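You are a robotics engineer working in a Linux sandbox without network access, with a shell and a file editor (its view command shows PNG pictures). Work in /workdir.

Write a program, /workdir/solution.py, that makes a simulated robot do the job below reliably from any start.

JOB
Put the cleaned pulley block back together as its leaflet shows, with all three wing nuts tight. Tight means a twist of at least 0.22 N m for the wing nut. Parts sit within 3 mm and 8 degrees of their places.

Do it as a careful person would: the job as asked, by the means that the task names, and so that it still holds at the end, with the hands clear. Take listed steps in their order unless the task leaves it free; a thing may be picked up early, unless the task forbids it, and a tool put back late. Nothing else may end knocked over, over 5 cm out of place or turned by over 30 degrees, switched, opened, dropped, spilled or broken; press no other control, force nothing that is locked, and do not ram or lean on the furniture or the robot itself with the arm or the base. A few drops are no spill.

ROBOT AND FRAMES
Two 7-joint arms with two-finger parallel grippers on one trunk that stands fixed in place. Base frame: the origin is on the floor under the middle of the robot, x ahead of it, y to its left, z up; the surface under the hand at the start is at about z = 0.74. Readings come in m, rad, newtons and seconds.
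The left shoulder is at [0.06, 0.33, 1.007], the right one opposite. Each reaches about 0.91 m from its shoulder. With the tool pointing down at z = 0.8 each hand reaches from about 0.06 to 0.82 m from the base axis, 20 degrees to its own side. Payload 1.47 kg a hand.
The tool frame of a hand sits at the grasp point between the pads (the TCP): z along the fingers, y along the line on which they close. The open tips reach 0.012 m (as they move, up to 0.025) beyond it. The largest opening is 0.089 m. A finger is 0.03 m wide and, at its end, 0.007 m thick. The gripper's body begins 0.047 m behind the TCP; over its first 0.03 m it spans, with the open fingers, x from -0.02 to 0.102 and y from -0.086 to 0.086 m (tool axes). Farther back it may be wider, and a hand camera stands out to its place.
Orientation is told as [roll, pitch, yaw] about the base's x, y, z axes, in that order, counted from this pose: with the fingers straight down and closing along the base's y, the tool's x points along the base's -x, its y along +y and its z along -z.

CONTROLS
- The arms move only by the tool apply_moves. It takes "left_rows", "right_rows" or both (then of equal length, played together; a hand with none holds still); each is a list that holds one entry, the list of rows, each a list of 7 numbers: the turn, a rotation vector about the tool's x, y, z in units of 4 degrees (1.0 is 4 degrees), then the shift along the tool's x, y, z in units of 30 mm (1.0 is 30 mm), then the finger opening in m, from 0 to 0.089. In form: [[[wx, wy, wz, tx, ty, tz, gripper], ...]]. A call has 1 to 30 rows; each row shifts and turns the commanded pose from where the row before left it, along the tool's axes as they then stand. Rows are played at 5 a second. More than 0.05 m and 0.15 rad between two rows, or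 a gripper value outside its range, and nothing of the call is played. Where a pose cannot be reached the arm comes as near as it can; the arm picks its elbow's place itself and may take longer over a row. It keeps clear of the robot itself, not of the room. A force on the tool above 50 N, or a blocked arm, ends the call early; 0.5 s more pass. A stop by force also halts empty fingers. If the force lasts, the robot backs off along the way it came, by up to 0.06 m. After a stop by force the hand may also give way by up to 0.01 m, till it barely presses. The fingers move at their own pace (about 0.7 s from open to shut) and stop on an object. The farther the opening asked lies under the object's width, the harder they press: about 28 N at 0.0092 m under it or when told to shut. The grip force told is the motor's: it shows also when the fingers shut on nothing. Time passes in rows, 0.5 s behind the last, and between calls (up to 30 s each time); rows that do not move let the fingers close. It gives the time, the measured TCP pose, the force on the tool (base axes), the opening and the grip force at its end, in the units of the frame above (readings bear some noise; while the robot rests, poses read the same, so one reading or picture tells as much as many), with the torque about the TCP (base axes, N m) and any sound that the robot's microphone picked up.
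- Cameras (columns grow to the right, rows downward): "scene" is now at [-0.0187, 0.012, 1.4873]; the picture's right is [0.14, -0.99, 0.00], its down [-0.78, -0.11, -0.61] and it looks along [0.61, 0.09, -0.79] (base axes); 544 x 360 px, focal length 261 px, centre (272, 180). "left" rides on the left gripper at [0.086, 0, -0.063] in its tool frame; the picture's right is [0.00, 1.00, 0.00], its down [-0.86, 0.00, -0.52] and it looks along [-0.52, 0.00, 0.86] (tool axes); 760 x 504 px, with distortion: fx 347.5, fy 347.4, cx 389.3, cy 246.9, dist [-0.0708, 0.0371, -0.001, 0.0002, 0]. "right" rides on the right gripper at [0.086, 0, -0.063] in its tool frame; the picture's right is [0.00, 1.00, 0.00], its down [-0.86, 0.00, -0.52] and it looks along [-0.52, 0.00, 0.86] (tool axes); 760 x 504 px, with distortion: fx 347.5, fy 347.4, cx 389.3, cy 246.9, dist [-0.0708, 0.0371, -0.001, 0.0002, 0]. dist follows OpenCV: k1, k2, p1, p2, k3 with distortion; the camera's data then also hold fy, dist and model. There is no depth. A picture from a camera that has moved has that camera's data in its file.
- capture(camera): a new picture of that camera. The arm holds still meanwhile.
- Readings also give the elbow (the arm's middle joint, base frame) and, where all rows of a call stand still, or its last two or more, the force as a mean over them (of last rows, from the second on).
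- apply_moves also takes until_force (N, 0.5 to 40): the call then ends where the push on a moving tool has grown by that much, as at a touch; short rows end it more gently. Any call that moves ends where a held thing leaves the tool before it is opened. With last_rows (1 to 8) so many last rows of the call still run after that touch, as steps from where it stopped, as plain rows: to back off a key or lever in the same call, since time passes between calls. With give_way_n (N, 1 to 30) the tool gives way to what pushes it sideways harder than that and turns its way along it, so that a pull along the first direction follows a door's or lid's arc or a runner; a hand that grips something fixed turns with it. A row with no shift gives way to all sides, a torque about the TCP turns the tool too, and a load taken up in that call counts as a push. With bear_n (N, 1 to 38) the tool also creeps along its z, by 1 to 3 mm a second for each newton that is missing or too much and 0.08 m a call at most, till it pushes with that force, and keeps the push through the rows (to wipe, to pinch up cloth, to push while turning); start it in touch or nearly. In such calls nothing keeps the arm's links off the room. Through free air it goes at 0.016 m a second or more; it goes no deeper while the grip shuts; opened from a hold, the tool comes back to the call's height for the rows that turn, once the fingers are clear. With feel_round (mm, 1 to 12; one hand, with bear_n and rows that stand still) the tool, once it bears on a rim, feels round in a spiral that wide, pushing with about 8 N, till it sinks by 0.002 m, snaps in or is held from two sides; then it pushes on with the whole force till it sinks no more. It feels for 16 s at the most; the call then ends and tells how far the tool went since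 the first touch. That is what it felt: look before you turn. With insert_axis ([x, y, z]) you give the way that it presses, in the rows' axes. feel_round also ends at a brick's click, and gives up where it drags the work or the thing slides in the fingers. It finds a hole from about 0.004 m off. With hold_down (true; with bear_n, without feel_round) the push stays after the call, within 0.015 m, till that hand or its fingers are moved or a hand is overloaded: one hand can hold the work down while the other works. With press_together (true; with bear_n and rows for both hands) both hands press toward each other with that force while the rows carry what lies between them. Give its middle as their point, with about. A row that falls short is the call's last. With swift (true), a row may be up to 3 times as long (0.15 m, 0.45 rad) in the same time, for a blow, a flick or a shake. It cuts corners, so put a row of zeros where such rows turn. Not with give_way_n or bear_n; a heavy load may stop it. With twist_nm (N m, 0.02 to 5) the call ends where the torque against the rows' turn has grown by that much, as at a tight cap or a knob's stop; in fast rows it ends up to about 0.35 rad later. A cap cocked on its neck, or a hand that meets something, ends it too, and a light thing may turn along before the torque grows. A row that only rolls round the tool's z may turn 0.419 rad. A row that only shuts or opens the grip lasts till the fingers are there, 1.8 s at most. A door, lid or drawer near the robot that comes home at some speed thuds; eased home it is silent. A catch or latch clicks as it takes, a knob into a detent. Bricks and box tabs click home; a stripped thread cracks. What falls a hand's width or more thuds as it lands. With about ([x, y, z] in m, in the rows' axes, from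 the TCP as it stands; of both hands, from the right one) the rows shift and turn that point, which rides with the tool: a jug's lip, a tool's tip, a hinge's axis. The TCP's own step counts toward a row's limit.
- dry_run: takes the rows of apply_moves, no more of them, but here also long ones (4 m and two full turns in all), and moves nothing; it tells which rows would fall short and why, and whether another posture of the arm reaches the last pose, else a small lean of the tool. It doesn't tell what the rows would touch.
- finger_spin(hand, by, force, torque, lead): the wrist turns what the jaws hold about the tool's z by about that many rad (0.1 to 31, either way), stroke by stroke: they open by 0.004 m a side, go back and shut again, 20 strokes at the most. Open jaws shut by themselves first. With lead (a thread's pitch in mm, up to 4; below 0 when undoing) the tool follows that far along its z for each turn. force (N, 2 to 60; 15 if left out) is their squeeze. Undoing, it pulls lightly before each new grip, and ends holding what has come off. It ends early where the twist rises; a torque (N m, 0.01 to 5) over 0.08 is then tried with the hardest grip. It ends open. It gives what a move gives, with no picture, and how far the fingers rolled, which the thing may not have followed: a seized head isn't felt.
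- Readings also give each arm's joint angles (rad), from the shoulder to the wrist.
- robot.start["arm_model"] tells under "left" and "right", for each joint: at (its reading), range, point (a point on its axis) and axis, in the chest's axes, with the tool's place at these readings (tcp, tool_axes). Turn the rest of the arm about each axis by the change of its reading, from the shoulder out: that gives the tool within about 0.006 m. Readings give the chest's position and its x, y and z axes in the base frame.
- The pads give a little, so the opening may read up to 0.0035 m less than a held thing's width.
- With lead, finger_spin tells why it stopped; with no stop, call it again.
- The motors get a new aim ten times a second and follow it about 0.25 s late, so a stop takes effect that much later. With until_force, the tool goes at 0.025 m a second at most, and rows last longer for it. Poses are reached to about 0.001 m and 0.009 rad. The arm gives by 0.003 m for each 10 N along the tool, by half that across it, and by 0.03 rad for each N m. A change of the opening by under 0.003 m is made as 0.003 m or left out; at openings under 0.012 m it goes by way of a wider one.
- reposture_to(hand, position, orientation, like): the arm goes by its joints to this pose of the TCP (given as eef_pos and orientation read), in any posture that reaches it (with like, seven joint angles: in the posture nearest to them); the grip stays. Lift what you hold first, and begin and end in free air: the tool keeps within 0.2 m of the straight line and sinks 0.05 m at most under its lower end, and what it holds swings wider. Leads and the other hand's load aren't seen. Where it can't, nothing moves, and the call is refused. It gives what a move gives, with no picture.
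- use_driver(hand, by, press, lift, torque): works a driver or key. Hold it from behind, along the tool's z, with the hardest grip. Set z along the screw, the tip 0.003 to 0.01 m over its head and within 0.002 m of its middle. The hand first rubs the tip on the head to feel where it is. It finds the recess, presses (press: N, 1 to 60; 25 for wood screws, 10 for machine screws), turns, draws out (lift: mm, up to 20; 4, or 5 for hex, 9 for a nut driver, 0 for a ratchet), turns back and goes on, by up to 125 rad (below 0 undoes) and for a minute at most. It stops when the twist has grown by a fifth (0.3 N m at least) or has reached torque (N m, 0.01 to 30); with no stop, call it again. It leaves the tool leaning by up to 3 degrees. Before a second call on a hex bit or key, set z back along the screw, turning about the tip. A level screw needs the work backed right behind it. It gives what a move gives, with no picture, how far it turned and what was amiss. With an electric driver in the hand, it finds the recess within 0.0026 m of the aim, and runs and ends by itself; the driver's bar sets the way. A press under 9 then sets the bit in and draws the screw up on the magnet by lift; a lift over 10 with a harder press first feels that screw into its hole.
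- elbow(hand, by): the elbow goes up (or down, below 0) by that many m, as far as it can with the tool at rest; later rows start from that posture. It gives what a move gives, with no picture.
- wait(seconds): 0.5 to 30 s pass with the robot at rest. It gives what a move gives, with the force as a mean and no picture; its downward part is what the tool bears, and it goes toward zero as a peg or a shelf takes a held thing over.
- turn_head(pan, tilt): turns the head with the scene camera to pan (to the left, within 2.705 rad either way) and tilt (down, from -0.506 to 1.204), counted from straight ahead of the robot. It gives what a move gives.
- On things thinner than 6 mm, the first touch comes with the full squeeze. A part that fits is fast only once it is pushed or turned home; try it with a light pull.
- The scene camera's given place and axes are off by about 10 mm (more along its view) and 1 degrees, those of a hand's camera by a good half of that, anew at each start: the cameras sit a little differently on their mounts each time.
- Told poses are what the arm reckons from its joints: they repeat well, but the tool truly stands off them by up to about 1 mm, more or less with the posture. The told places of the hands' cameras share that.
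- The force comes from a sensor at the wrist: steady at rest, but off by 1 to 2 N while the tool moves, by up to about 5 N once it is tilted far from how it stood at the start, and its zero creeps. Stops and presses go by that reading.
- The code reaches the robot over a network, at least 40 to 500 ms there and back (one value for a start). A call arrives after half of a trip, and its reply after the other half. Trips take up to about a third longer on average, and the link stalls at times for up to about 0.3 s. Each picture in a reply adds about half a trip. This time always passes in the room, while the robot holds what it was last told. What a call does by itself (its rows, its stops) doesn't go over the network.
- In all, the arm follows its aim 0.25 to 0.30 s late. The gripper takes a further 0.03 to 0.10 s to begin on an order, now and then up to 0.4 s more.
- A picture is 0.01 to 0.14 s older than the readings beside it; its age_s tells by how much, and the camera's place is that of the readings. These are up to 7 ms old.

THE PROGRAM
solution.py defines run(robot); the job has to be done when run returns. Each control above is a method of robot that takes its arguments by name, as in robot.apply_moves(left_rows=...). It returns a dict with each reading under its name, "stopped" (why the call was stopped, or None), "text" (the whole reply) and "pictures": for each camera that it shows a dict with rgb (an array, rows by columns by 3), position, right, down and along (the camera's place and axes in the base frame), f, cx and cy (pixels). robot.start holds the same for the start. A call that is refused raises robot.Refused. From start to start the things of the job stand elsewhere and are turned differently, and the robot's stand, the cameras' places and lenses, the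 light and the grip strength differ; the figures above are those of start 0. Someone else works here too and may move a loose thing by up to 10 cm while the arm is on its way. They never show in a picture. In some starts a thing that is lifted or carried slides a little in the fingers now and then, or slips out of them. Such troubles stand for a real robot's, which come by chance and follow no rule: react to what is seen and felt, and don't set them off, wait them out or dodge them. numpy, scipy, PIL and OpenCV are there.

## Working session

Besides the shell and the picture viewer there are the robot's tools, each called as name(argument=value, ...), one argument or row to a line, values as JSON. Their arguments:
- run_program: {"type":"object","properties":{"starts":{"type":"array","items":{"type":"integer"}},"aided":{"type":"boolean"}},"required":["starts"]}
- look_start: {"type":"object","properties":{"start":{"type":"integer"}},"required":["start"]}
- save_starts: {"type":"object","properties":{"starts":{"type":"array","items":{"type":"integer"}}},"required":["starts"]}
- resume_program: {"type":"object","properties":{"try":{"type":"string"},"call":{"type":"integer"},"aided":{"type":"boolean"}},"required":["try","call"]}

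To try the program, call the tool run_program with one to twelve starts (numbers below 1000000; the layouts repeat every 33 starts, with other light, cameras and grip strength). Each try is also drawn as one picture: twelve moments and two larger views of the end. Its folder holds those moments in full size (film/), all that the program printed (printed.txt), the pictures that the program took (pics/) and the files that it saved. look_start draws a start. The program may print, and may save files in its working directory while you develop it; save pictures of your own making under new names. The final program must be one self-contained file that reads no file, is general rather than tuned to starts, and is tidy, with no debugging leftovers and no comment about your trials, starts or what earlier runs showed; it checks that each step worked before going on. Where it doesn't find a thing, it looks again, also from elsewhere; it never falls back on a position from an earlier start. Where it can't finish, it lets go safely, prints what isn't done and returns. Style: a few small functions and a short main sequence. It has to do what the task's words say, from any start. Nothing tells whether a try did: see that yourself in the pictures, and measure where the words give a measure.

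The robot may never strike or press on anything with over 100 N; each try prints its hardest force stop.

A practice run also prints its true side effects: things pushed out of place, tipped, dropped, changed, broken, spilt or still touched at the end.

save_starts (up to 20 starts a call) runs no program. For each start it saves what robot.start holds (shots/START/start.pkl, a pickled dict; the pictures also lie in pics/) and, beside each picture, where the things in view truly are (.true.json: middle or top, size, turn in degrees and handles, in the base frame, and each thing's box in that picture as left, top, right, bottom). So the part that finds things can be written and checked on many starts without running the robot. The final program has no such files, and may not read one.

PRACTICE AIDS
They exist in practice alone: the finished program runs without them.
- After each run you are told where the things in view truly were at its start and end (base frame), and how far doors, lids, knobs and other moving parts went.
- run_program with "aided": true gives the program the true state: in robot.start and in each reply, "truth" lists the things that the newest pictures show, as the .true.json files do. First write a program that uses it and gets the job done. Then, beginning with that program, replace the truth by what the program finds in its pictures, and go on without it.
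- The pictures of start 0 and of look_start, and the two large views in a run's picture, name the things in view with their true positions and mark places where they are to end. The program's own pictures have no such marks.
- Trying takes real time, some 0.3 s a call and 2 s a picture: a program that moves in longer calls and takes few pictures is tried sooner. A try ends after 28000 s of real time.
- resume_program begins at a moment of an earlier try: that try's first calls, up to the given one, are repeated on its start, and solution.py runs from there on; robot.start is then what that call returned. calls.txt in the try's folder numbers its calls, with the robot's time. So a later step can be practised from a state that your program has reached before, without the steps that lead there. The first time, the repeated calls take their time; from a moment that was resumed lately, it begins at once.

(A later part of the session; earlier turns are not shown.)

```bash
cd /workdir && ./lg 035 | grep -v -e locate -e 'block ' | cut -c1-150; ./lg 036 | grep -v -e 'block ' | cut -c1-150; grep -n 'put down' -B7 -A5 runs/036*/log.txt | grep apply | sed -e 's/ M \[[^]]*\]//' | cut -c1-200 | head -14
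```

```text
[108] on bush 0.06 [-0.6  1.2  0.   0. ]
[115] search bush [407.08 -21.39 740.  ] None 0
[117] search bush [480.  40. 740.] None 0
[119] search bush [320.  40. 740.] None 0
[121] search bush [ 480. -120.  740.] None 0
[123] search bush [ 320. -120.  740.] None 0
[128] rummage bush [407.08 -21.39 740.  ] (np.int64(284), array([418.,  -6., 750.]))
[130] rummage bush [418.  -6. 750.] (np.int64(316), array([416.,  -8., 750.]))
[132] rummage bush [416.  -8. 750.] (np.int64(308), array([416.,  -6., 750.]))
[134] drag [60.  0.] [ 0.22  0.6  23.12  0.11 -0.23] [0.3 0.2 0.3]
[135] dragged None [38.22 65.5   0.42  0.11  0.17] [ 0.1  0.3 -0.2]
[143] search bush [456.22  59.5  740.  ] None 0
[145] search bush [480.  40. 740.] None 0
[147] search bush [320.  40. 740.] None 0
[149] search bush [480. 200. 740.] None 0
[152] search bush [ 480. -120.  740.] None 0
[154] search bush [640.  40. 740.] None 0
[158] search bush [320. 200. 740.] None 0
[160] rummage bush [456.22  59.5  740.  ] (np.int64(344), array([430.,  14., 750.]))
[162] rummage bush [430.  14. 750.] (np.int64(332), array([430.,  14., 750.]))
[164] rummage bush [430.  14. 750.] (np.int64(320), array([430.,  14., 750.]))
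[166] drag [45.  0.] [-0.06 -0.14 18.   -0.3   0.  ] [-0.6  0.   0.3]
[167] dragged None [53.44 52.16 17.9  -0.41  0.34] [-1.9 -0.9  4.4]
[175] hover bush True left -20.0 180.0 0.55 [1.8  3.6  0.   4.08]
[177] gripped 0.0185 [ 0.31  0.48  0.92 -0.21  0.12]
[181] put down bush True [458.99 173.22 740.76 147.98]
[189] hover bush False left 0.0 195.0 0.98 [0. 0. 0. 0.]
[191] gripped 0.0187 [ 0.27 -0.65 -0.5   0.18  0.  ]
[194] seat bush 4.5 True [ 0.36 -0.35  0.1   0.3  -0.  ] [-0.5  0.2  0.6]
[198] on bush 0.94 [0.  0.6 0.  0. ]
[198] STATE bush t 483.1
[202] hover sheave False left 0.0 210.00000000000003 0.99 [0.69 0.   0.   0.  ]
[204] gripped 0.0552 [ 0.04 -0.03  0.24  0.   -0.23]
[207] seat sheave 4.5 True [ 0.42 -0.28  0.2   0.1  -0.11] [-0.7  0.  -1.9]
[213] press [ 0.73  0.22  0.16 -0.05 -0.11]
[214] STATE sheave t 518.1
[177] on hook 0.09 -73.57015680089788
[182] locate hook True 0.74 0.31 0.23 [382.1   -3.28 740.   119.32] True
[182] locate hook False 0.74 0.33 0.16 [353.53 -11.61 740.    89.82] True
[184] locate hook True 0.74 0.98 0.7 [408.93  36.05 740.   172.91] True
[184] locate hook False 0.74 0.77 0.32 [408.79  36.09 740.   170.58] True
[184] search hook [374.02 -20.98 740.  ] [408.93  36.05 740.   172.91] 1
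[189] locate hook True 0.74 0.98 0.74 [408.98  35.94 740.   173.29] True
[189] locate hook False 0.74 0.77 0.57 [408.98  36.04 740.   176.95] True
[191] hover hook True left 0.0 0.0 0.73 [0. 0. 0. 0.]
[193] gripped 0.024 [ 0.35  0.11  0.24 -0.09  0.  ]
[196] put down hook True [379.86  76.41 740.96 143.92]
[201] locate hook True 0.74 0.37 0.12 [ 386.38   83.41  740.   -120.54] True
[201] locate hook False 0.74 0.41 0.18 [ 388.5    90.21  740.   -121.93] True
[203] locate hook True 0.74 0.97 0.73 [332.57   2.63 740.    57.23] True
[203] locate hook False 0.74 0.74 0.56 [332.61   2.61 740.    60.82] True
[203] search hook [379.86  76.41 740.  ] [332.57   2.63 740.    57.23] 1
[205] locate hook True 0.74 0.98 0.73 [332.89   2.98 740.    57.22] True
[205] locate hook False 0.74 0.77 0.56 [332.96   2.87 740.    60.78] True
[207] hover hook True left 0.0 0.0 0.75 [ 0.    0.    0.   -2.15]
[208] touch [-0.58  0.34  2.86 -0.03  0.  ]
[210] gripped 0.024 [-0.68  0.14  3.86 -0.03  0.  ]
[213] put down hook True [379.3   83.35 741.46 139.5 ]
[219] locate hook True 0.74 0.34 0.16 [ 389.64   78.79  740.   -152.27] True
[219] locate hook False 0.74 0.41 0.12 [ 377.68   92.24  740.   -128.91] True
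[221] locate hook True 0.74 0.97 0.75 [297.37  30.17 740.    24.49] True
[221] locate hook False 0.74 0.73 0.57 [297.42  30.09 740.    27.92] True
[221] search hook [379.3   83.35 740.  ] [297.37  30.17 740.    24.49] 1
[223] locate hook True 0.74 0.98 0.75 [297.22  30.17 740.    24.35] True
[223] locate hook False 0.74 0.76 0.54 [297.25  30.06 740.    27.99] True
[228] hover hook True left -20.0 0.0 0.64 [0. 0. 0. 0.]
[230] gripped 0.024 [-0.36  0.2   0.62 -0.34  0.23]
[231] TROUBLE the left arm has not got where it was sent
[235] locate hook True 0.74 0.98 0.76 [293.54  32.08 740.    24.06] True
[235] locate hook False 0.74 0.77 0.54 [293.55  31.95 740.    27.59] True
[237] hover hook True left -20.0 0.0 0.64 [1.96 0.   0.   2.15]
[239] gripped 0.024 [-0.13  0.29  0.03 -0.05  0.23]
[240] TROUBLE the left arm has not got where it was sent
[244] locate hook True 0.74 0.32 0.14 [283.4   33.67 740.    98.69] True
[244] locate hook False 0.74 0.36 0.13 [281.08  38.06 740.    99.89] True
[247] locate hook True 0.74 0.77 0.61 [224.62  67.12 740.    19.04] True
[247] locate hook False 0.74 0.98 0.83 [224.76  67.04 740.    22.54] True
[247] search hook [276.4   24.65 740.  ] [224.76  67.04 740.    22.54] 1
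[255] locate hook True 0.74 0.76 0.27 [223.92  67.93 740.    24.59] True
[255] locate hook False 0.74 0.98 0.72 [223.63  67.75 740.    22.27] True
[257] hover hook False right 0.0 180.0 0.95 [1.96 0.   0.   0.  ]
[259] gripped 0.024 [-0.24 -0.43 -0.3  -0.29  0.  ]
[263] seat hook 4.5 True [ 0.16 -0.14 -0.1  -0.13  0.  ] [-0.3 -0.1  0.5]
[273] on hook 0.96 -0.9376541989028097
[273] STATE hook t 730.1
[275] locate middle plate False 0.754 0.99 0.96 [ 543.25 -102.04  754.    -94.92] True
[275] locate middle plate False 0.74 0.88 0.34 [ 541.78 -105.54  740.    -94.48] True
[277] hover middle plate False right 0.0 0.0 0.99 [0. 2. 0. 0.]
[279] gripped 0.0597 [-0.07 -0.51  0.24 -0.08 -0.17]
[282] seat middle plate 4.5 True [ 0.36  0.04 -0.3   0.01  0.  ] [0.  0.3 0.2]
[287] on middle plate 0.66 [ 0.    0.    0.   -1.85]
[287] STATE middle plate t 766.2
31-[192]     apply l 7 {'until_force': 6} [0.4083, 0.0356, 0.7668] [0.0, 0.0, 173.2] F [0.3, -0.2, -0.3] w 0.0359 0.1 q [1.04, 0.33, -0.33, 2.3, 0.21, 0.54, 0.43] t 524.5 
32-[193]     apply l 2  [0.4083, 0.0356, 0.767] [0.0, 0.0, 173.2] F [0.6, 0.0, -0.1] w 0.024 28.7 q [1.05, 0.33, -0.33, 2.3, 0.21, 0.54, 0.43] t 526.0 
34-[194]     apply l 28  [0.388, 0.088, 0.8594] [0.1, -0.2, 54.6] F [0.3, -0.1, -1.3] w 0.024 28.0 q [0.95, -0.04, -0.31, 2.43, -0.02, 0.76, -1.53] t 532.5 
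35-[195]     apply l 22  [0.3879, 0.0878, 0.8393] [-0.5, 81.7, 53.8] F [1.4, -2.0, -1.4] w 0.024 27.7 q [0.42, 0.68, -0.38, 2.01, 1.15, 1.85, -2.81] t 537.8 
36-[196]     apply l 9 {'until_force': 4} [0.3876, 0.088, 0.8203] [-0.4, 81.7, 53.9] F [1.2, -1.5, -1.0] w 0.024 27.9 q [0.4, 0.72, -0.36, 2.0, 1.15, 1.84, -2.84] t 540.4 stopped in row 9 (left hand):
38-[197]     apply l 2  [0.3875, 0.0878, 0.8204] [-0.5, 81.7, 53.7] F [1.3, -1.6, 0.3] w 0.0324 0.1 q [0.4, 0.72, -0.36, 2.0, 1.15, 1.84, -2.84] t 541.9 
39-[198]     apply l 5  [0.3881, 0.0878, 0.8603] [1.7, 82.1, 55.9] F [1.2, -2.0, -0.1] w 0.0324 0.1 q [0.4, 0.62, -0.37, 2.03, 1.13, 1.86, -2.77] t 543.7 
40-[199]     apply l 14  [0.388, 0.087, 0.8602] [-0.2, 0.0, 54.5] F [0.4, 0.2, -0.2] w 0.0324 0.1 q [0.9, -0.05, -0.26, 2.43, -0.02, 0.75, -1.54] t 547.4 
41-[200]     apply l 29  [0.3028, 0.0689, 0.8616] [0.1, 19.9, -155.9] F [0.9, 0.7, 0.0] w 0.0883 0.1 q [0.48, -0.27, 0.5, 2.67, -0.34, 0.68, 1.65] t 554.1 
59-[209]     apply l 5  [0.3316, 0.0026, 0.7705] [0.1, 0.1, 57.2] F [0.2, 0.2, -0.4] w 0.0356 0.1 q [1.48, 0.28, -0.58, 2.4, 0.3, 0.53, -1.49] t 574.1 
60-[210]     apply l 2  [0.3315, 0.0027, 0.7704] [0.2, 0.0, 57.2] F [0.0, 0.4, -0.4] w 0.024 27.5 q [1.48, 0.28, -0.58, 2.4, 0.3, 0.53, -1.49] t 575.5 
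62-[211]     apply l 14  [0.3908, 0.0972, 0.8596] [-0.1, 0.2, 51.5] F [0.3, 0.2, -1.9] w 0.024 28.0 q [1.38, -0.07, -0.76, 2.44, -0.07, 0.76, -1.58] t 579.3 
63-[212]     apply l 22  [0.3908, 0.0977, 0.8393] [-1.7, 81.9, 49.5] F [1.1, -1.9, -1.7] w 0.024 28.2 q [0.62, 0.8, -0.64, 1.94, 1.2, 2.04, -2.88] t 584.6 
64-[213]     apply l 9 {'until_force': 4} [0.3906, 0.097, 0.821] [-1.8, 81.9, 49.5] F [1.1, -1.3, -0.1] w 0.024 27.6 q [0.61, 0.84, -0.62, 1.92, 1.21, 2.03, -2.9] t 587.2 stopped in row 9 (left hand):
```

View /workdir/runs/036_start226/film.png

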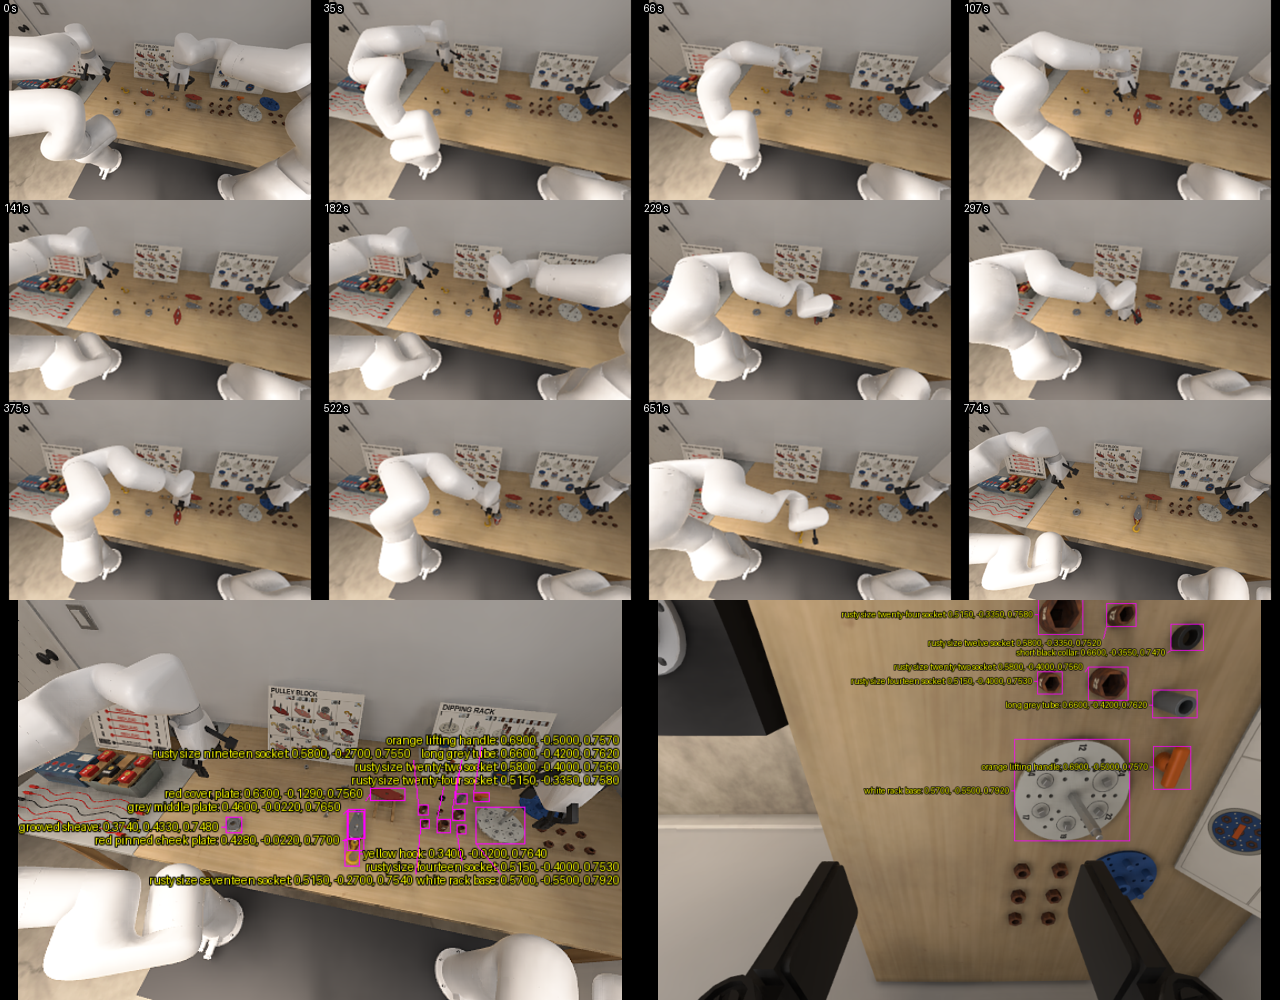

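```bash
cd /workdir && wc -l src/*.py && cat src/a_parts.py src/b_vision.py
```

```text
  160 src/a_parts.py
  211 src/b_vision.py
  199 src/c_arm.py
  196 src/d_bench.py
  618 src/e_job.py
   19 src/f_main.py
 1403 total
"""Puts the pulley block together as its leaflet shows and tightens the three wing nuts.

Lengths are in metres, except the sizes in the parts list, which are in millimetres.
A pose of a part is (x, y, height of its underside, yaw).
"""
from contextlib import suppress
from copy import copy
from dataclasses import dataclass
from itertools import combinations, product

import cv2
import numpy as np
from numpy.lib.stride_tricks import sliding_window_view
from scipy.ndimage import binary_fill_holes, distance_transform_edt, label, map_coordinates
from scipy.optimize import least_squares
from scipy.spatial.transform import Rotation

MM = 0.001
TABLE = 0.74
PIN_PITCH = 55 * MM
PIN_HEIGHT = 60 * MM


class Trouble(Exception):
    """A step has not worked."""


def heading(yaw):
    return np.array([np.cos(yaw), np.sin(yaw), 0.0])


def turn_z(yaw):
    return np.column_stack([heading(yaw), heading(yaw + np.pi / 2), [0, 0, 1]])


def wrap(angle, period=2 * np.pi):
    return (angle + period / 2) % period - period / 2


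def placed(points, pose):
    return points @ turn_z(pose[3]).T + pose[:3]


def raised(pose, by):
    return pose + by * np.eye(len(pose))[2]


def apart(a, b):
    return np.hypot(a[0] - b[0], a[1] - b[1])


# ---------------------------------------------------------------- the parts

def outline(discs):
    """Evenly spaced points on the convex hull of discs (x, y, radius), and their normals."""
    discs = np.array(discs, float) * MM
    angles = np.linspace(0, 2 * np.pi, 721)
    normals = np.column_stack([np.cos(angles), np.sin(angles)])
    outer = discs[np.argmax(normals @ discs[:, :2].T + discs[:, 2], axis=1)]
    points = outer[:, :2] + normals * outer[:, 2:]
    run = np.r_[0, np.cumsum(np.linalg.norm(np.diff(points, axis=0), axis=1))]
    at = np.linspace(0, run[-1], int(np.clip(run[-1] / (1.5 * MM), 28, 110)), endpoint=False)
    return [np.column_stack([np.interp(at, run, c) for c in a.T]) for a in (points, normals)]


class Kind:
    """A kind of part: how it looks from above and where the fingers take it.

    solids: (discs, lowest height that shows its colour, top); holes: (x, radius, top).
    symmetry: the turn after which it looks the same, 0 if it is round.
    lies_at: height of its underside over the table; tips: of the fingertips over its underside.
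    corner: how far toward the low corner of a leaning fingertip it is held.
    lowered_to: how far over its seat it is let go; below 0, it is lowered till it touches.
    sure: the score from which a match counts.
    upright: if this is the shape of a part that has fallen over, the part as it stands.
    """

    def __init__(self, name, colour, solids, holes=(), symmetry=0.0, width=0, tips=1.5, grip_at=0,
                 lies_at=0, corner=7, lowered_to=-5, sure=None, upright=None):
        self.name, self.colour, self.symmetry = name, colour, symmetry
        self.upright, self.fallen, self.corner = upright or self, bool(upright), corner * MM
        self.width, self.tips, self.grip_at = width * MM, tips * MM, grip_at * MM
        self.lies_at, self.lowered_to = TABLE + lies_at * MM, lowered_to * MM
        self.outlines = [outline(discs) for discs, _, _ in solids]
        self.top, self.sure = solids[0][2] * MM, sure or (0.6 if symmetry else 0.8)
        self.radius = max(np.linalg.norm(xy, axis=1).max() for xy, _ in self.outlines)
        self.area = sum(cv2.contourArea(xy.astype(np.float32)) for xy, _ in self.outlines)
        edges = []
        for (xy, normals), (_, low, top) in zip(self.outlines, solids):
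            outside = [(xy @ n.T - (p * n).sum(1)).max(1) > 0.2 * MM
                       for p, n in self.outlines if p is not xy]
            edge = np.c_[xy, normals, np.tile([low * MM, top * MM], (len(xy), 1))]
            edges.append(edge[np.all(outside + [np.ones(len(xy))], axis=0)])
        for x, radius, top in holes:
            xy, normals = outline([(x, 0, radius)])
            edges.append(np.c_[xy, -normals, np.full(xy.shape, top * MM)])
        self.edges = np.vstack(edges)

    def rim(self, eye):
        """The points of the outline that show from eye (in the part's axes), and their normals."""
        xy, normals, heights = np.hsplit(self.edges, 3)
        facing = ((eye[:2] - xy) * normals).sum(1) > 0
        return np.c_[xy, np.where(facing, *heights.T)], np.pad(normals, ((0, 0), (0, 1)))


def hook_solids(side):
    bow = [(x, side * y, radius) for x, y, radius in (
        (11, 0, 5.3), (20.6, -0.5, 5.4), (41.9, -16.8, 7.3), (50.6, -19, 7.7), (61.1, -17.2, 7.8),
        (67.9, -11, 8), (70.5, -1.8, 8), (68.8, 7.3, 7), (63.5, 14.9, 5.8), (55.3, 18.3, 4.8),
        (47, 18.5, 4.2), (41.5, 18.8, 2.5))]
    return [([(0, 0, 12)], 0, 16)] + [(pair, 8, 8) for pair in zip(bow, bow[1:])]


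RHOMBUS = [(-55, 0, 13.75), (0, 0, 29.75), (55, 0, 13.75)]
CHEEK = Kind("cheek plate", "red", [(RHOMBUS, 0.5, 5)], symmetry=np.pi, width=12, tips=22)
PINS = Kind("pins", "grey", [([(x, 0, 3.1)], 60, 60) for x in (0, -55, 55)], symmetry=np.pi)
COLLAR = Kind("collar", "grey", [([(0, 0, 9.7)], 12, 12)], [(0, 4.6, 12)], width=20)
SPACER = Kind("spacer", "black", [([(0, 0, 7.9)], 0, 18)], width=16)
BUSH = Kind("bush", "yellow", [([(0, 0, 9.4)], 0, 18)], width=19)
SHEAVE = Kind("sheave", "grey", [([(0, 0, 27.6)], 2, 17)], [(0, 10, 17)], width=56)
HOOK = Kind("hook", "yellow", hook_solids(1), [(0, 4.5, 16)], symmetry=2 * np.pi, width=24)
MIDDLE = Kind("middle plate", "grey", [([(0, 0, 29.9), (82, 0, 10.8)], 4, 4)],
              [(0, 6.4, 4), (55, 4.5, 4), (82, 5.4, 4)], symmetry=2 * np.pi, width=60, tips=-2.5,
              grip_at=9, lies_at=14)
COVER = Kind("cover plate", "red", [(RHOMBUS, 0.5, 5)], [(-55, 4.5, 5), (0, 6.4, 5), (55, 4.5, 5)],
             symmetry=np.pi, width=60, tips=-2.5, lies_at=14)
WASHER = Kind("washer", "grey", [([(0, 0, 10.9)], 2, 2)], [(0, 4.6, 2)], width=22, tips=-3,
              lies_at=15, lowered_to=3.5)
NUT = Kind("wing nut", "grey", [([(0, 0, 6.3)], 9, 9)] + [
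    ([(9 * s, 0, 1.7), (15 * s, 0, 1.7)], 16.5, 16.5) for s in (-1, 1)], [(0, 4, 9)],
    symmetry=np.pi, width=15)


def fallen_tube(kind, length, width):
    corners = [(x * (length / 2 - 1), y * (width / 2 - 1), 1) for x in (-1, 1) for y in (-1, 1)]
    return Kind(kind.name, kind.colour, [(corners, 0.35 * width, 0.65 * width)], symmetry=np.pi,
                width=width, tips=0.5, corner=0, sure=0.7, upright=kind)


FALLEN_NUT = Kind(NUT.name, NUT.colour, [([(6, -4.5, 2), (6, 4.5, 2), (11, -4, 3), (11, 4, 3)], 7, 7)] + [
    ([(0, 11.8 * s, 4.8), (7, 7.5 * s, 1.2)], 6, 6) for s in (-1, 1)], symmetry=2 * np.pi, width=33,
    tips=0, sure=0.52, upright=NUT)
FLIPPED_HOOK = Kind(HOOK.name, HOOK.colour, hook_solids(-1), [(0, 4.5, 16)], symmetry=2 * np.pi,
                    width=24, upright=HOOK)
FALLEN = {COLLAR: fallen_tube(COLLAR, 12, 20), SPACER: fallen_tube(SPACER, 18, 16),
          BUSH: fallen_tube(BUSH, 18, 19), NUT: FALLEN_NUT, HOOK: FLIPPED_HOOK}
KINDS = [CHEEK, COLLAR, SPACER, BUSH, SHEAVE, HOOK, MIDDLE, COVER, WASHER, NUT]


def middle_of(kind, pose):
    """The middle of what shows of a part."""
    return placed(np.r_[kind.edges[:, :2].mean(0), kind.edges[:, 4:].mean()], pose)


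@dataclass(eq=False)
class Thing:
    kind: Kind
    pose: np.ndarray
    score: float = 0.0


# ---------------------------------------------------------------- seeing

def colour_layers(rgb):
    """How red, yellow, grey and black each pixel is: 0 on bare wood, about 1 or more on a part."""
    image = cv2.GaussianBlur(rgb.astype(np.float32), (0, 0), 0.7) + 1
    small = cv2.resize(image, None, fx=1 / 8, fy=1 / 8, interpolation=cv2.INTER_AREA)
    hue, light = np.log(small[..., [0, 2]] / small[..., [1]]), small.mean(2)
    warm = (np.abs(hue - [0.14, -0.27]) < [0.16, 0.2]).all(2) & (light > 0.6 * np.median(light))
    warm |= warm.sum() < 50
    wood = np.linalg.norm(hue - np.median(hue[warm], axis=0), axis=2) < 0.08
    wood = (wood & (light > 0.55 * np.median(light[warm])))[..., None].astype(np.float32)
    local = cv2.GaussianBlur(small * wood, (0, 0), 5) + 1e-3 * np.median(small[warm], axis=0)
    local /= cv2.GaussianBlur(wood, (0, 0), 5)[..., None] + 1e-3
    r, g, b = np.moveaxis(image / cv2.resize(local, image.shape[1::-1]), 2, 0)
    return {"red": (r - g) / 0.35, "yellow": (g - b) / 0.3, "grey": (b - r) / 0.22,
            "black": (0.7 - r) / 0.35}


class View:
    """A hand camera's picture; mount corrects the camera's told place and axes."""

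    def __init__(self, picture, mount):
        self.layers = colour_layers(picture["rgb"])
        axes = np.column_stack([picture[k] for k in ("right", "down", "along")])
        self.told_axes = Rotation.from_matrix(axes).as_matrix()
        self.told_eye = np.array(picture["position"])
        self.focal = np.array([picture["f"], picture.get("fy", picture["f"])])
        self.middle = np.array([picture["cx"], picture["cy"]])
        self.distortion = picture.get("dist", np.zeros(5))
        self.layers["clear"] = np.pad(np.ones(np.array(picture["rgb"].shape[:2]) - 6, np.float32), 3)
        self.remount(mount)

    def remount(self, mount):
        self.eye = self.told_eye + self.told_axes @ mount[:3]
        self.axes = self.told_axes @ Rotation.from_rotvec(mount[3:]).as_matrix()

    def project(self, points):
        local = (points - self.eye) @ self.axes
        x, y = (np.clip(local[..., i] / np.maximum(local[..., 2], MM), -2, 2) for i in (0, 1))
        k1, k2, p1, p2, k3 = self.distortion
        r = x * x + y * y
        bulge = 1 + r * (k1 + r * (k2 + r * k3))
        return np.stack([x * bulge + 2 * p1 * x * y + p2 * (r + 2 * x * x),
                         y * bulge + 2 * p2 * x * y + p1 * (r + 2 * y * y)],
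                        -1) * self.focal + self.middle

    def slide(self, points, z):
        """Where the lines of sight through points meet the height z."""
        return self.eye + (points - self.eye) * (z - self.eye[2]) / (points[..., 2:] - self.eye[2])

    def hide(self, points, clear=0):
        """Marks what lies behind a convex body as not seen."""
        hull = cv2.convexHull(self.project(points).astype(np.int32))
        cv2.fillConvexPoly(self.layers["clear"], hull, clear)

    def without(self, things, points=np.zeros((0, 3)), colour=None):
        """The same view with these points and things masked, or only what they show of a colour."""
        view, spots = copy(self), np.ones_like(self.layers["clear"])
        column, row = self.project(points).astype(int).clip(0, np.array(spots.shape[::-1]) - 1).T
        spots[row, column] = 0
        view.layers = {**self.layers, "clear": cv2.erode(spots, np.ones((5, 5)))}
        for thing in sorted(things, key=lambda thing: thing.pose[2] + thing.kind.top):
            for xy, normals in thing.kind.outlines:
                masked = colour in (None, thing.kind.colour)
                ring = np.pad(xy + (2 if masked else -2) * MM * normals, ((0, 0), (0, 1)))
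                body = np.vstack([ring + [0, 0, thing.kind.top]] + [ring] * masked)
                view.hide(placed(body, thing.pose), int(not masked))
        view.layers["clear"] *= self.layers["clear"]
        return view

    def sample(self, points, *names):
        """The named layers where a grid of points shows."""
        pixels = self.project(points).astype(np.float32)
        return [cv2.remap(self.layers[name], pixels, None, cv2.INTER_LINEAR) for name in names]


def level_grid(xs, ys, z):
    return np.stack(np.meshgrid(xs, ys, z), -1)[:, :, 0]


def match(view, kind, pose, reach, turn=np.pi):
    """The pose within reach and turn at which the picture's edges run most like the part's."""
    cell = np.clip(kind.radius / 40, 0.6 * MM, 2 * MM) if kind is not PINS else 0.5 * MM
    cell = max(cell, reach / 100)
    steps, half, top = int(reach / cell), int((kind.radius + 0.03) / cell), pose[2] + kind.top
    span = np.arange(-half - steps, half + steps + 1) * cell
    layer, clear = view.sample(level_grid(pose[0] + span, pose[1] + span, top), kind.colour, "clear")
    slope = np.stack(np.gradient(cv2.GaussianBlur(layer, (0, 0), 0.8))[::-1])
    slope *= (cv2.erode(clear, np.ones((3, 3))) > 0.99) / np.hypot(np.hypot(*slope), 0.07)
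    windows = sliding_window_view(slope, (2 * steps + 1,) * 2, axis=(1, 2))
    step = 1.5 * cell / kind.radius
    count = int(min(turn, kind.symmetry / 2) / step + 0.5)
    fits = []
    for yaw in pose[3] + step * np.arange(-count, count + 1):
        points, normals = kind.rim(turn_z(-yaw) @ (view.eye - pose[:3]))
        points = view.slide(placed(points, np.r_[pose[:3], yaw]), top)[:, :2] - pose[:2]
        column, row = (np.round(points / cell).astype(int) + half).clip(0, 2 * half).T
        inward = (-turn_z(yaw) @ normals.T)[:2].astype(np.float32) / len(points)
        _, score, _, at = cv2.minMaxLoc(np.tensordot(inward, windows[:, row, column]))
        fits.append(Thing(kind, np.r_[pose[:2] + (np.array(at) - steps) * cell, pose[2], yaw], score))
    return max(fits, key=lambda thing: thing.score)


def find_edges(view, kind, pose, reach):
    """Looks within reach pixels for the part's outline.

    Returns the share of its visible length that was found, and a function that gives the
    distances in pixels between these edges and the outline at any pose.
    """
    points, normals = kind.rim(turn_z(-pose[3]) @ (view.eye - pose[:3]))
    pixels = view.project(placed(points, pose))
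    along = view.project(placed(points + np.cross([0, 0, 1e-4], normals), pose)) - pixels
    out = along[:, ::-1] * [-1, 1] / np.linalg.norm(along, axis=1, keepdims=True)
    steps = np.arange(-reach - 1, reach + 1.01, 0.125)
    lines = (pixels[:, None] + steps[:, None] * out[:, None]).T[::-1]
    profile = map_coordinates(view.layers[kind.colour], lines, order=1, mode="nearest").T
    visible = map_coordinates(view.layers["clear"], lines, order=0).min(0) > 0
    fall = profile[:, :-16] - profile[:, 16:]
    at = fall.argmax(1)
    found = visible & (fall.max(1) > 0.12) & (at > 0) & (at < fall.shape[1] - 1)
    edges = pixels + steps[at + 8, None] * out

    def misses(other):
        return ((view.project(placed(points[found], other)) - edges[found]) * out[found]).sum(1)

    return found.sum() / max(visible.sum(), 0.3 * len(points)), misses


def refine(view, kind, pose, free=2, reaches=(5, 2.5)):
    """Fits the outline to the edges in a view, by its yaw and its first free coordinates.

    The score is the share of the outline that agrees.
    """
    ways = np.diag([1, 1, 1, 1 / kind.radius])[[*range(free)] + [3] * bool(kind.symmetry)] * MM
    for reach in reaches:
        share, misses = find_edges(view, kind, pose, reach)
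        if share < 0.15:
            return Thing(kind, pose, 0.0)
        fit = least_squares(lambda x: misses(pose + x @ ways), np.zeros(len(ways)), loss="cauchy",
                            f_scale=reach / 5)
        pose = pose + fit.x @ ways
    return Thing(kind, pose, share * np.mean(np.abs(fit.fun) < 1))


def sized_plate(view, pose):
    """A red plate at the height at which it looks its size, which a camera's error may alter."""
    return refine(view, CHEEK, pose, 3, (8, 5, 2.5))


def solve_mount(views, poses):
    """The camera's mounting error and the cheek plate's pose that fit all these views of it.

    poses holds where each view, as mounted so far, shows the plate.
    """
    found = [find_edges(view, CHEEK, pose, 2.5)[1] for view, pose in zip(views, poses)]

    def plate(x):
        return np.insert(poses[0][[0, 1, 3]] + x[6:9] * MM, 2, TABLE)

    def misses(x):
        for view in views:
            view.remount(x[:6] * MM)
        return np.concatenate([f(plate(x)) for f in found]) + x[9]

    fit = least_squares(misses, least_squares(misses, np.zeros(10)).x, loss="cauchy", f_scale=0.4)
    if np.median(np.abs(fit.fun)) > 0.6:
        raise Trouble("the views of the cheek plate disagree")
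    return fit.x[:6] * MM, plate(fit.x)


def patch(view, colour, point, radius):
    span = np.linspace(-radius, radius, 9)
    return view.sample(level_grid(point[0] + span, point[1] + span, point[2]), colour)[0]


def plausible(view, thing):
    """Tells apart the things that have much the same outline."""
    top = thing.pose[:3] + [0, 0, thing.kind.top]
    if thing.kind.upright is SPACER:
        return patch(view, "grey", top, 5 * MM).mean() > 0.15
    if thing.kind in (CHEEK, COVER):
        pinned = match(view, PINS, sized_plate(view, thing.pose).pose, 6 * MM, 0.1).score > 0.5
        return pinned == (thing.kind is CHEEK)
    if thing.kind in (COLLAR, WASHER):
        return (patch(view, "black", top, 2 * MM).max() > 0.9) == (thing.kind is COLLAR)
    return True


def along_gleam(view, kind, pose):
    """The pose of a fallen tube, turned so that its axis runs along the gleam on it."""
    span = np.linspace(-4 * MM, 4 * MM, 17)
    shade = view.sample(placed(level_grid(span, span, kind.top), pose), "black")[0]
    return pose + [0, 0, 0, np.pi / 2 * (shade.mean(0).std() > shade.mean(1).std())]


def locate(view, kind, near, reach=0.015):
    """The part that a view shows near a place, on its rack, on the table or fallen over, or None."""
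    fits = []
    for shape, z in {(kind, kind.lies_at), (kind, TABLE), (FALLEN.get(kind, kind), TABLE)}:
        guess = view.slide(raised(near[:3], shape.top), z + shape.top)
        rough = match(view, shape, np.r_[guess[:2], z, 0], reach)
        if shape.fallen and not kind.symmetry:
            rough.pose = along_gleam(view, shape, rough.pose)
        rough = match(view, shape, rough.pose, 3 * MM, 0.2)
        fine = sized_plate(view, rough.pose) if kind is CHEEK else refine(view, shape, rough.pose)
        fine.pose[2] = z
        LOG("locate", kind.name, shape.fallen, z, round(rough.score, 2), round(fine.score, 2), mm(fine.pose), plausible(view, fine))
        if rough.score > shape.sure and (fine.score > 0.55 or shape.symmetry) and plausible(view, fine):
            fits.append(Thing(shape, fine.pose, rough.score + fine.score + 0.05 * (z == kind.lies_at)))
    return max(fits, key=lambda thing: thing.score, default=None)
```

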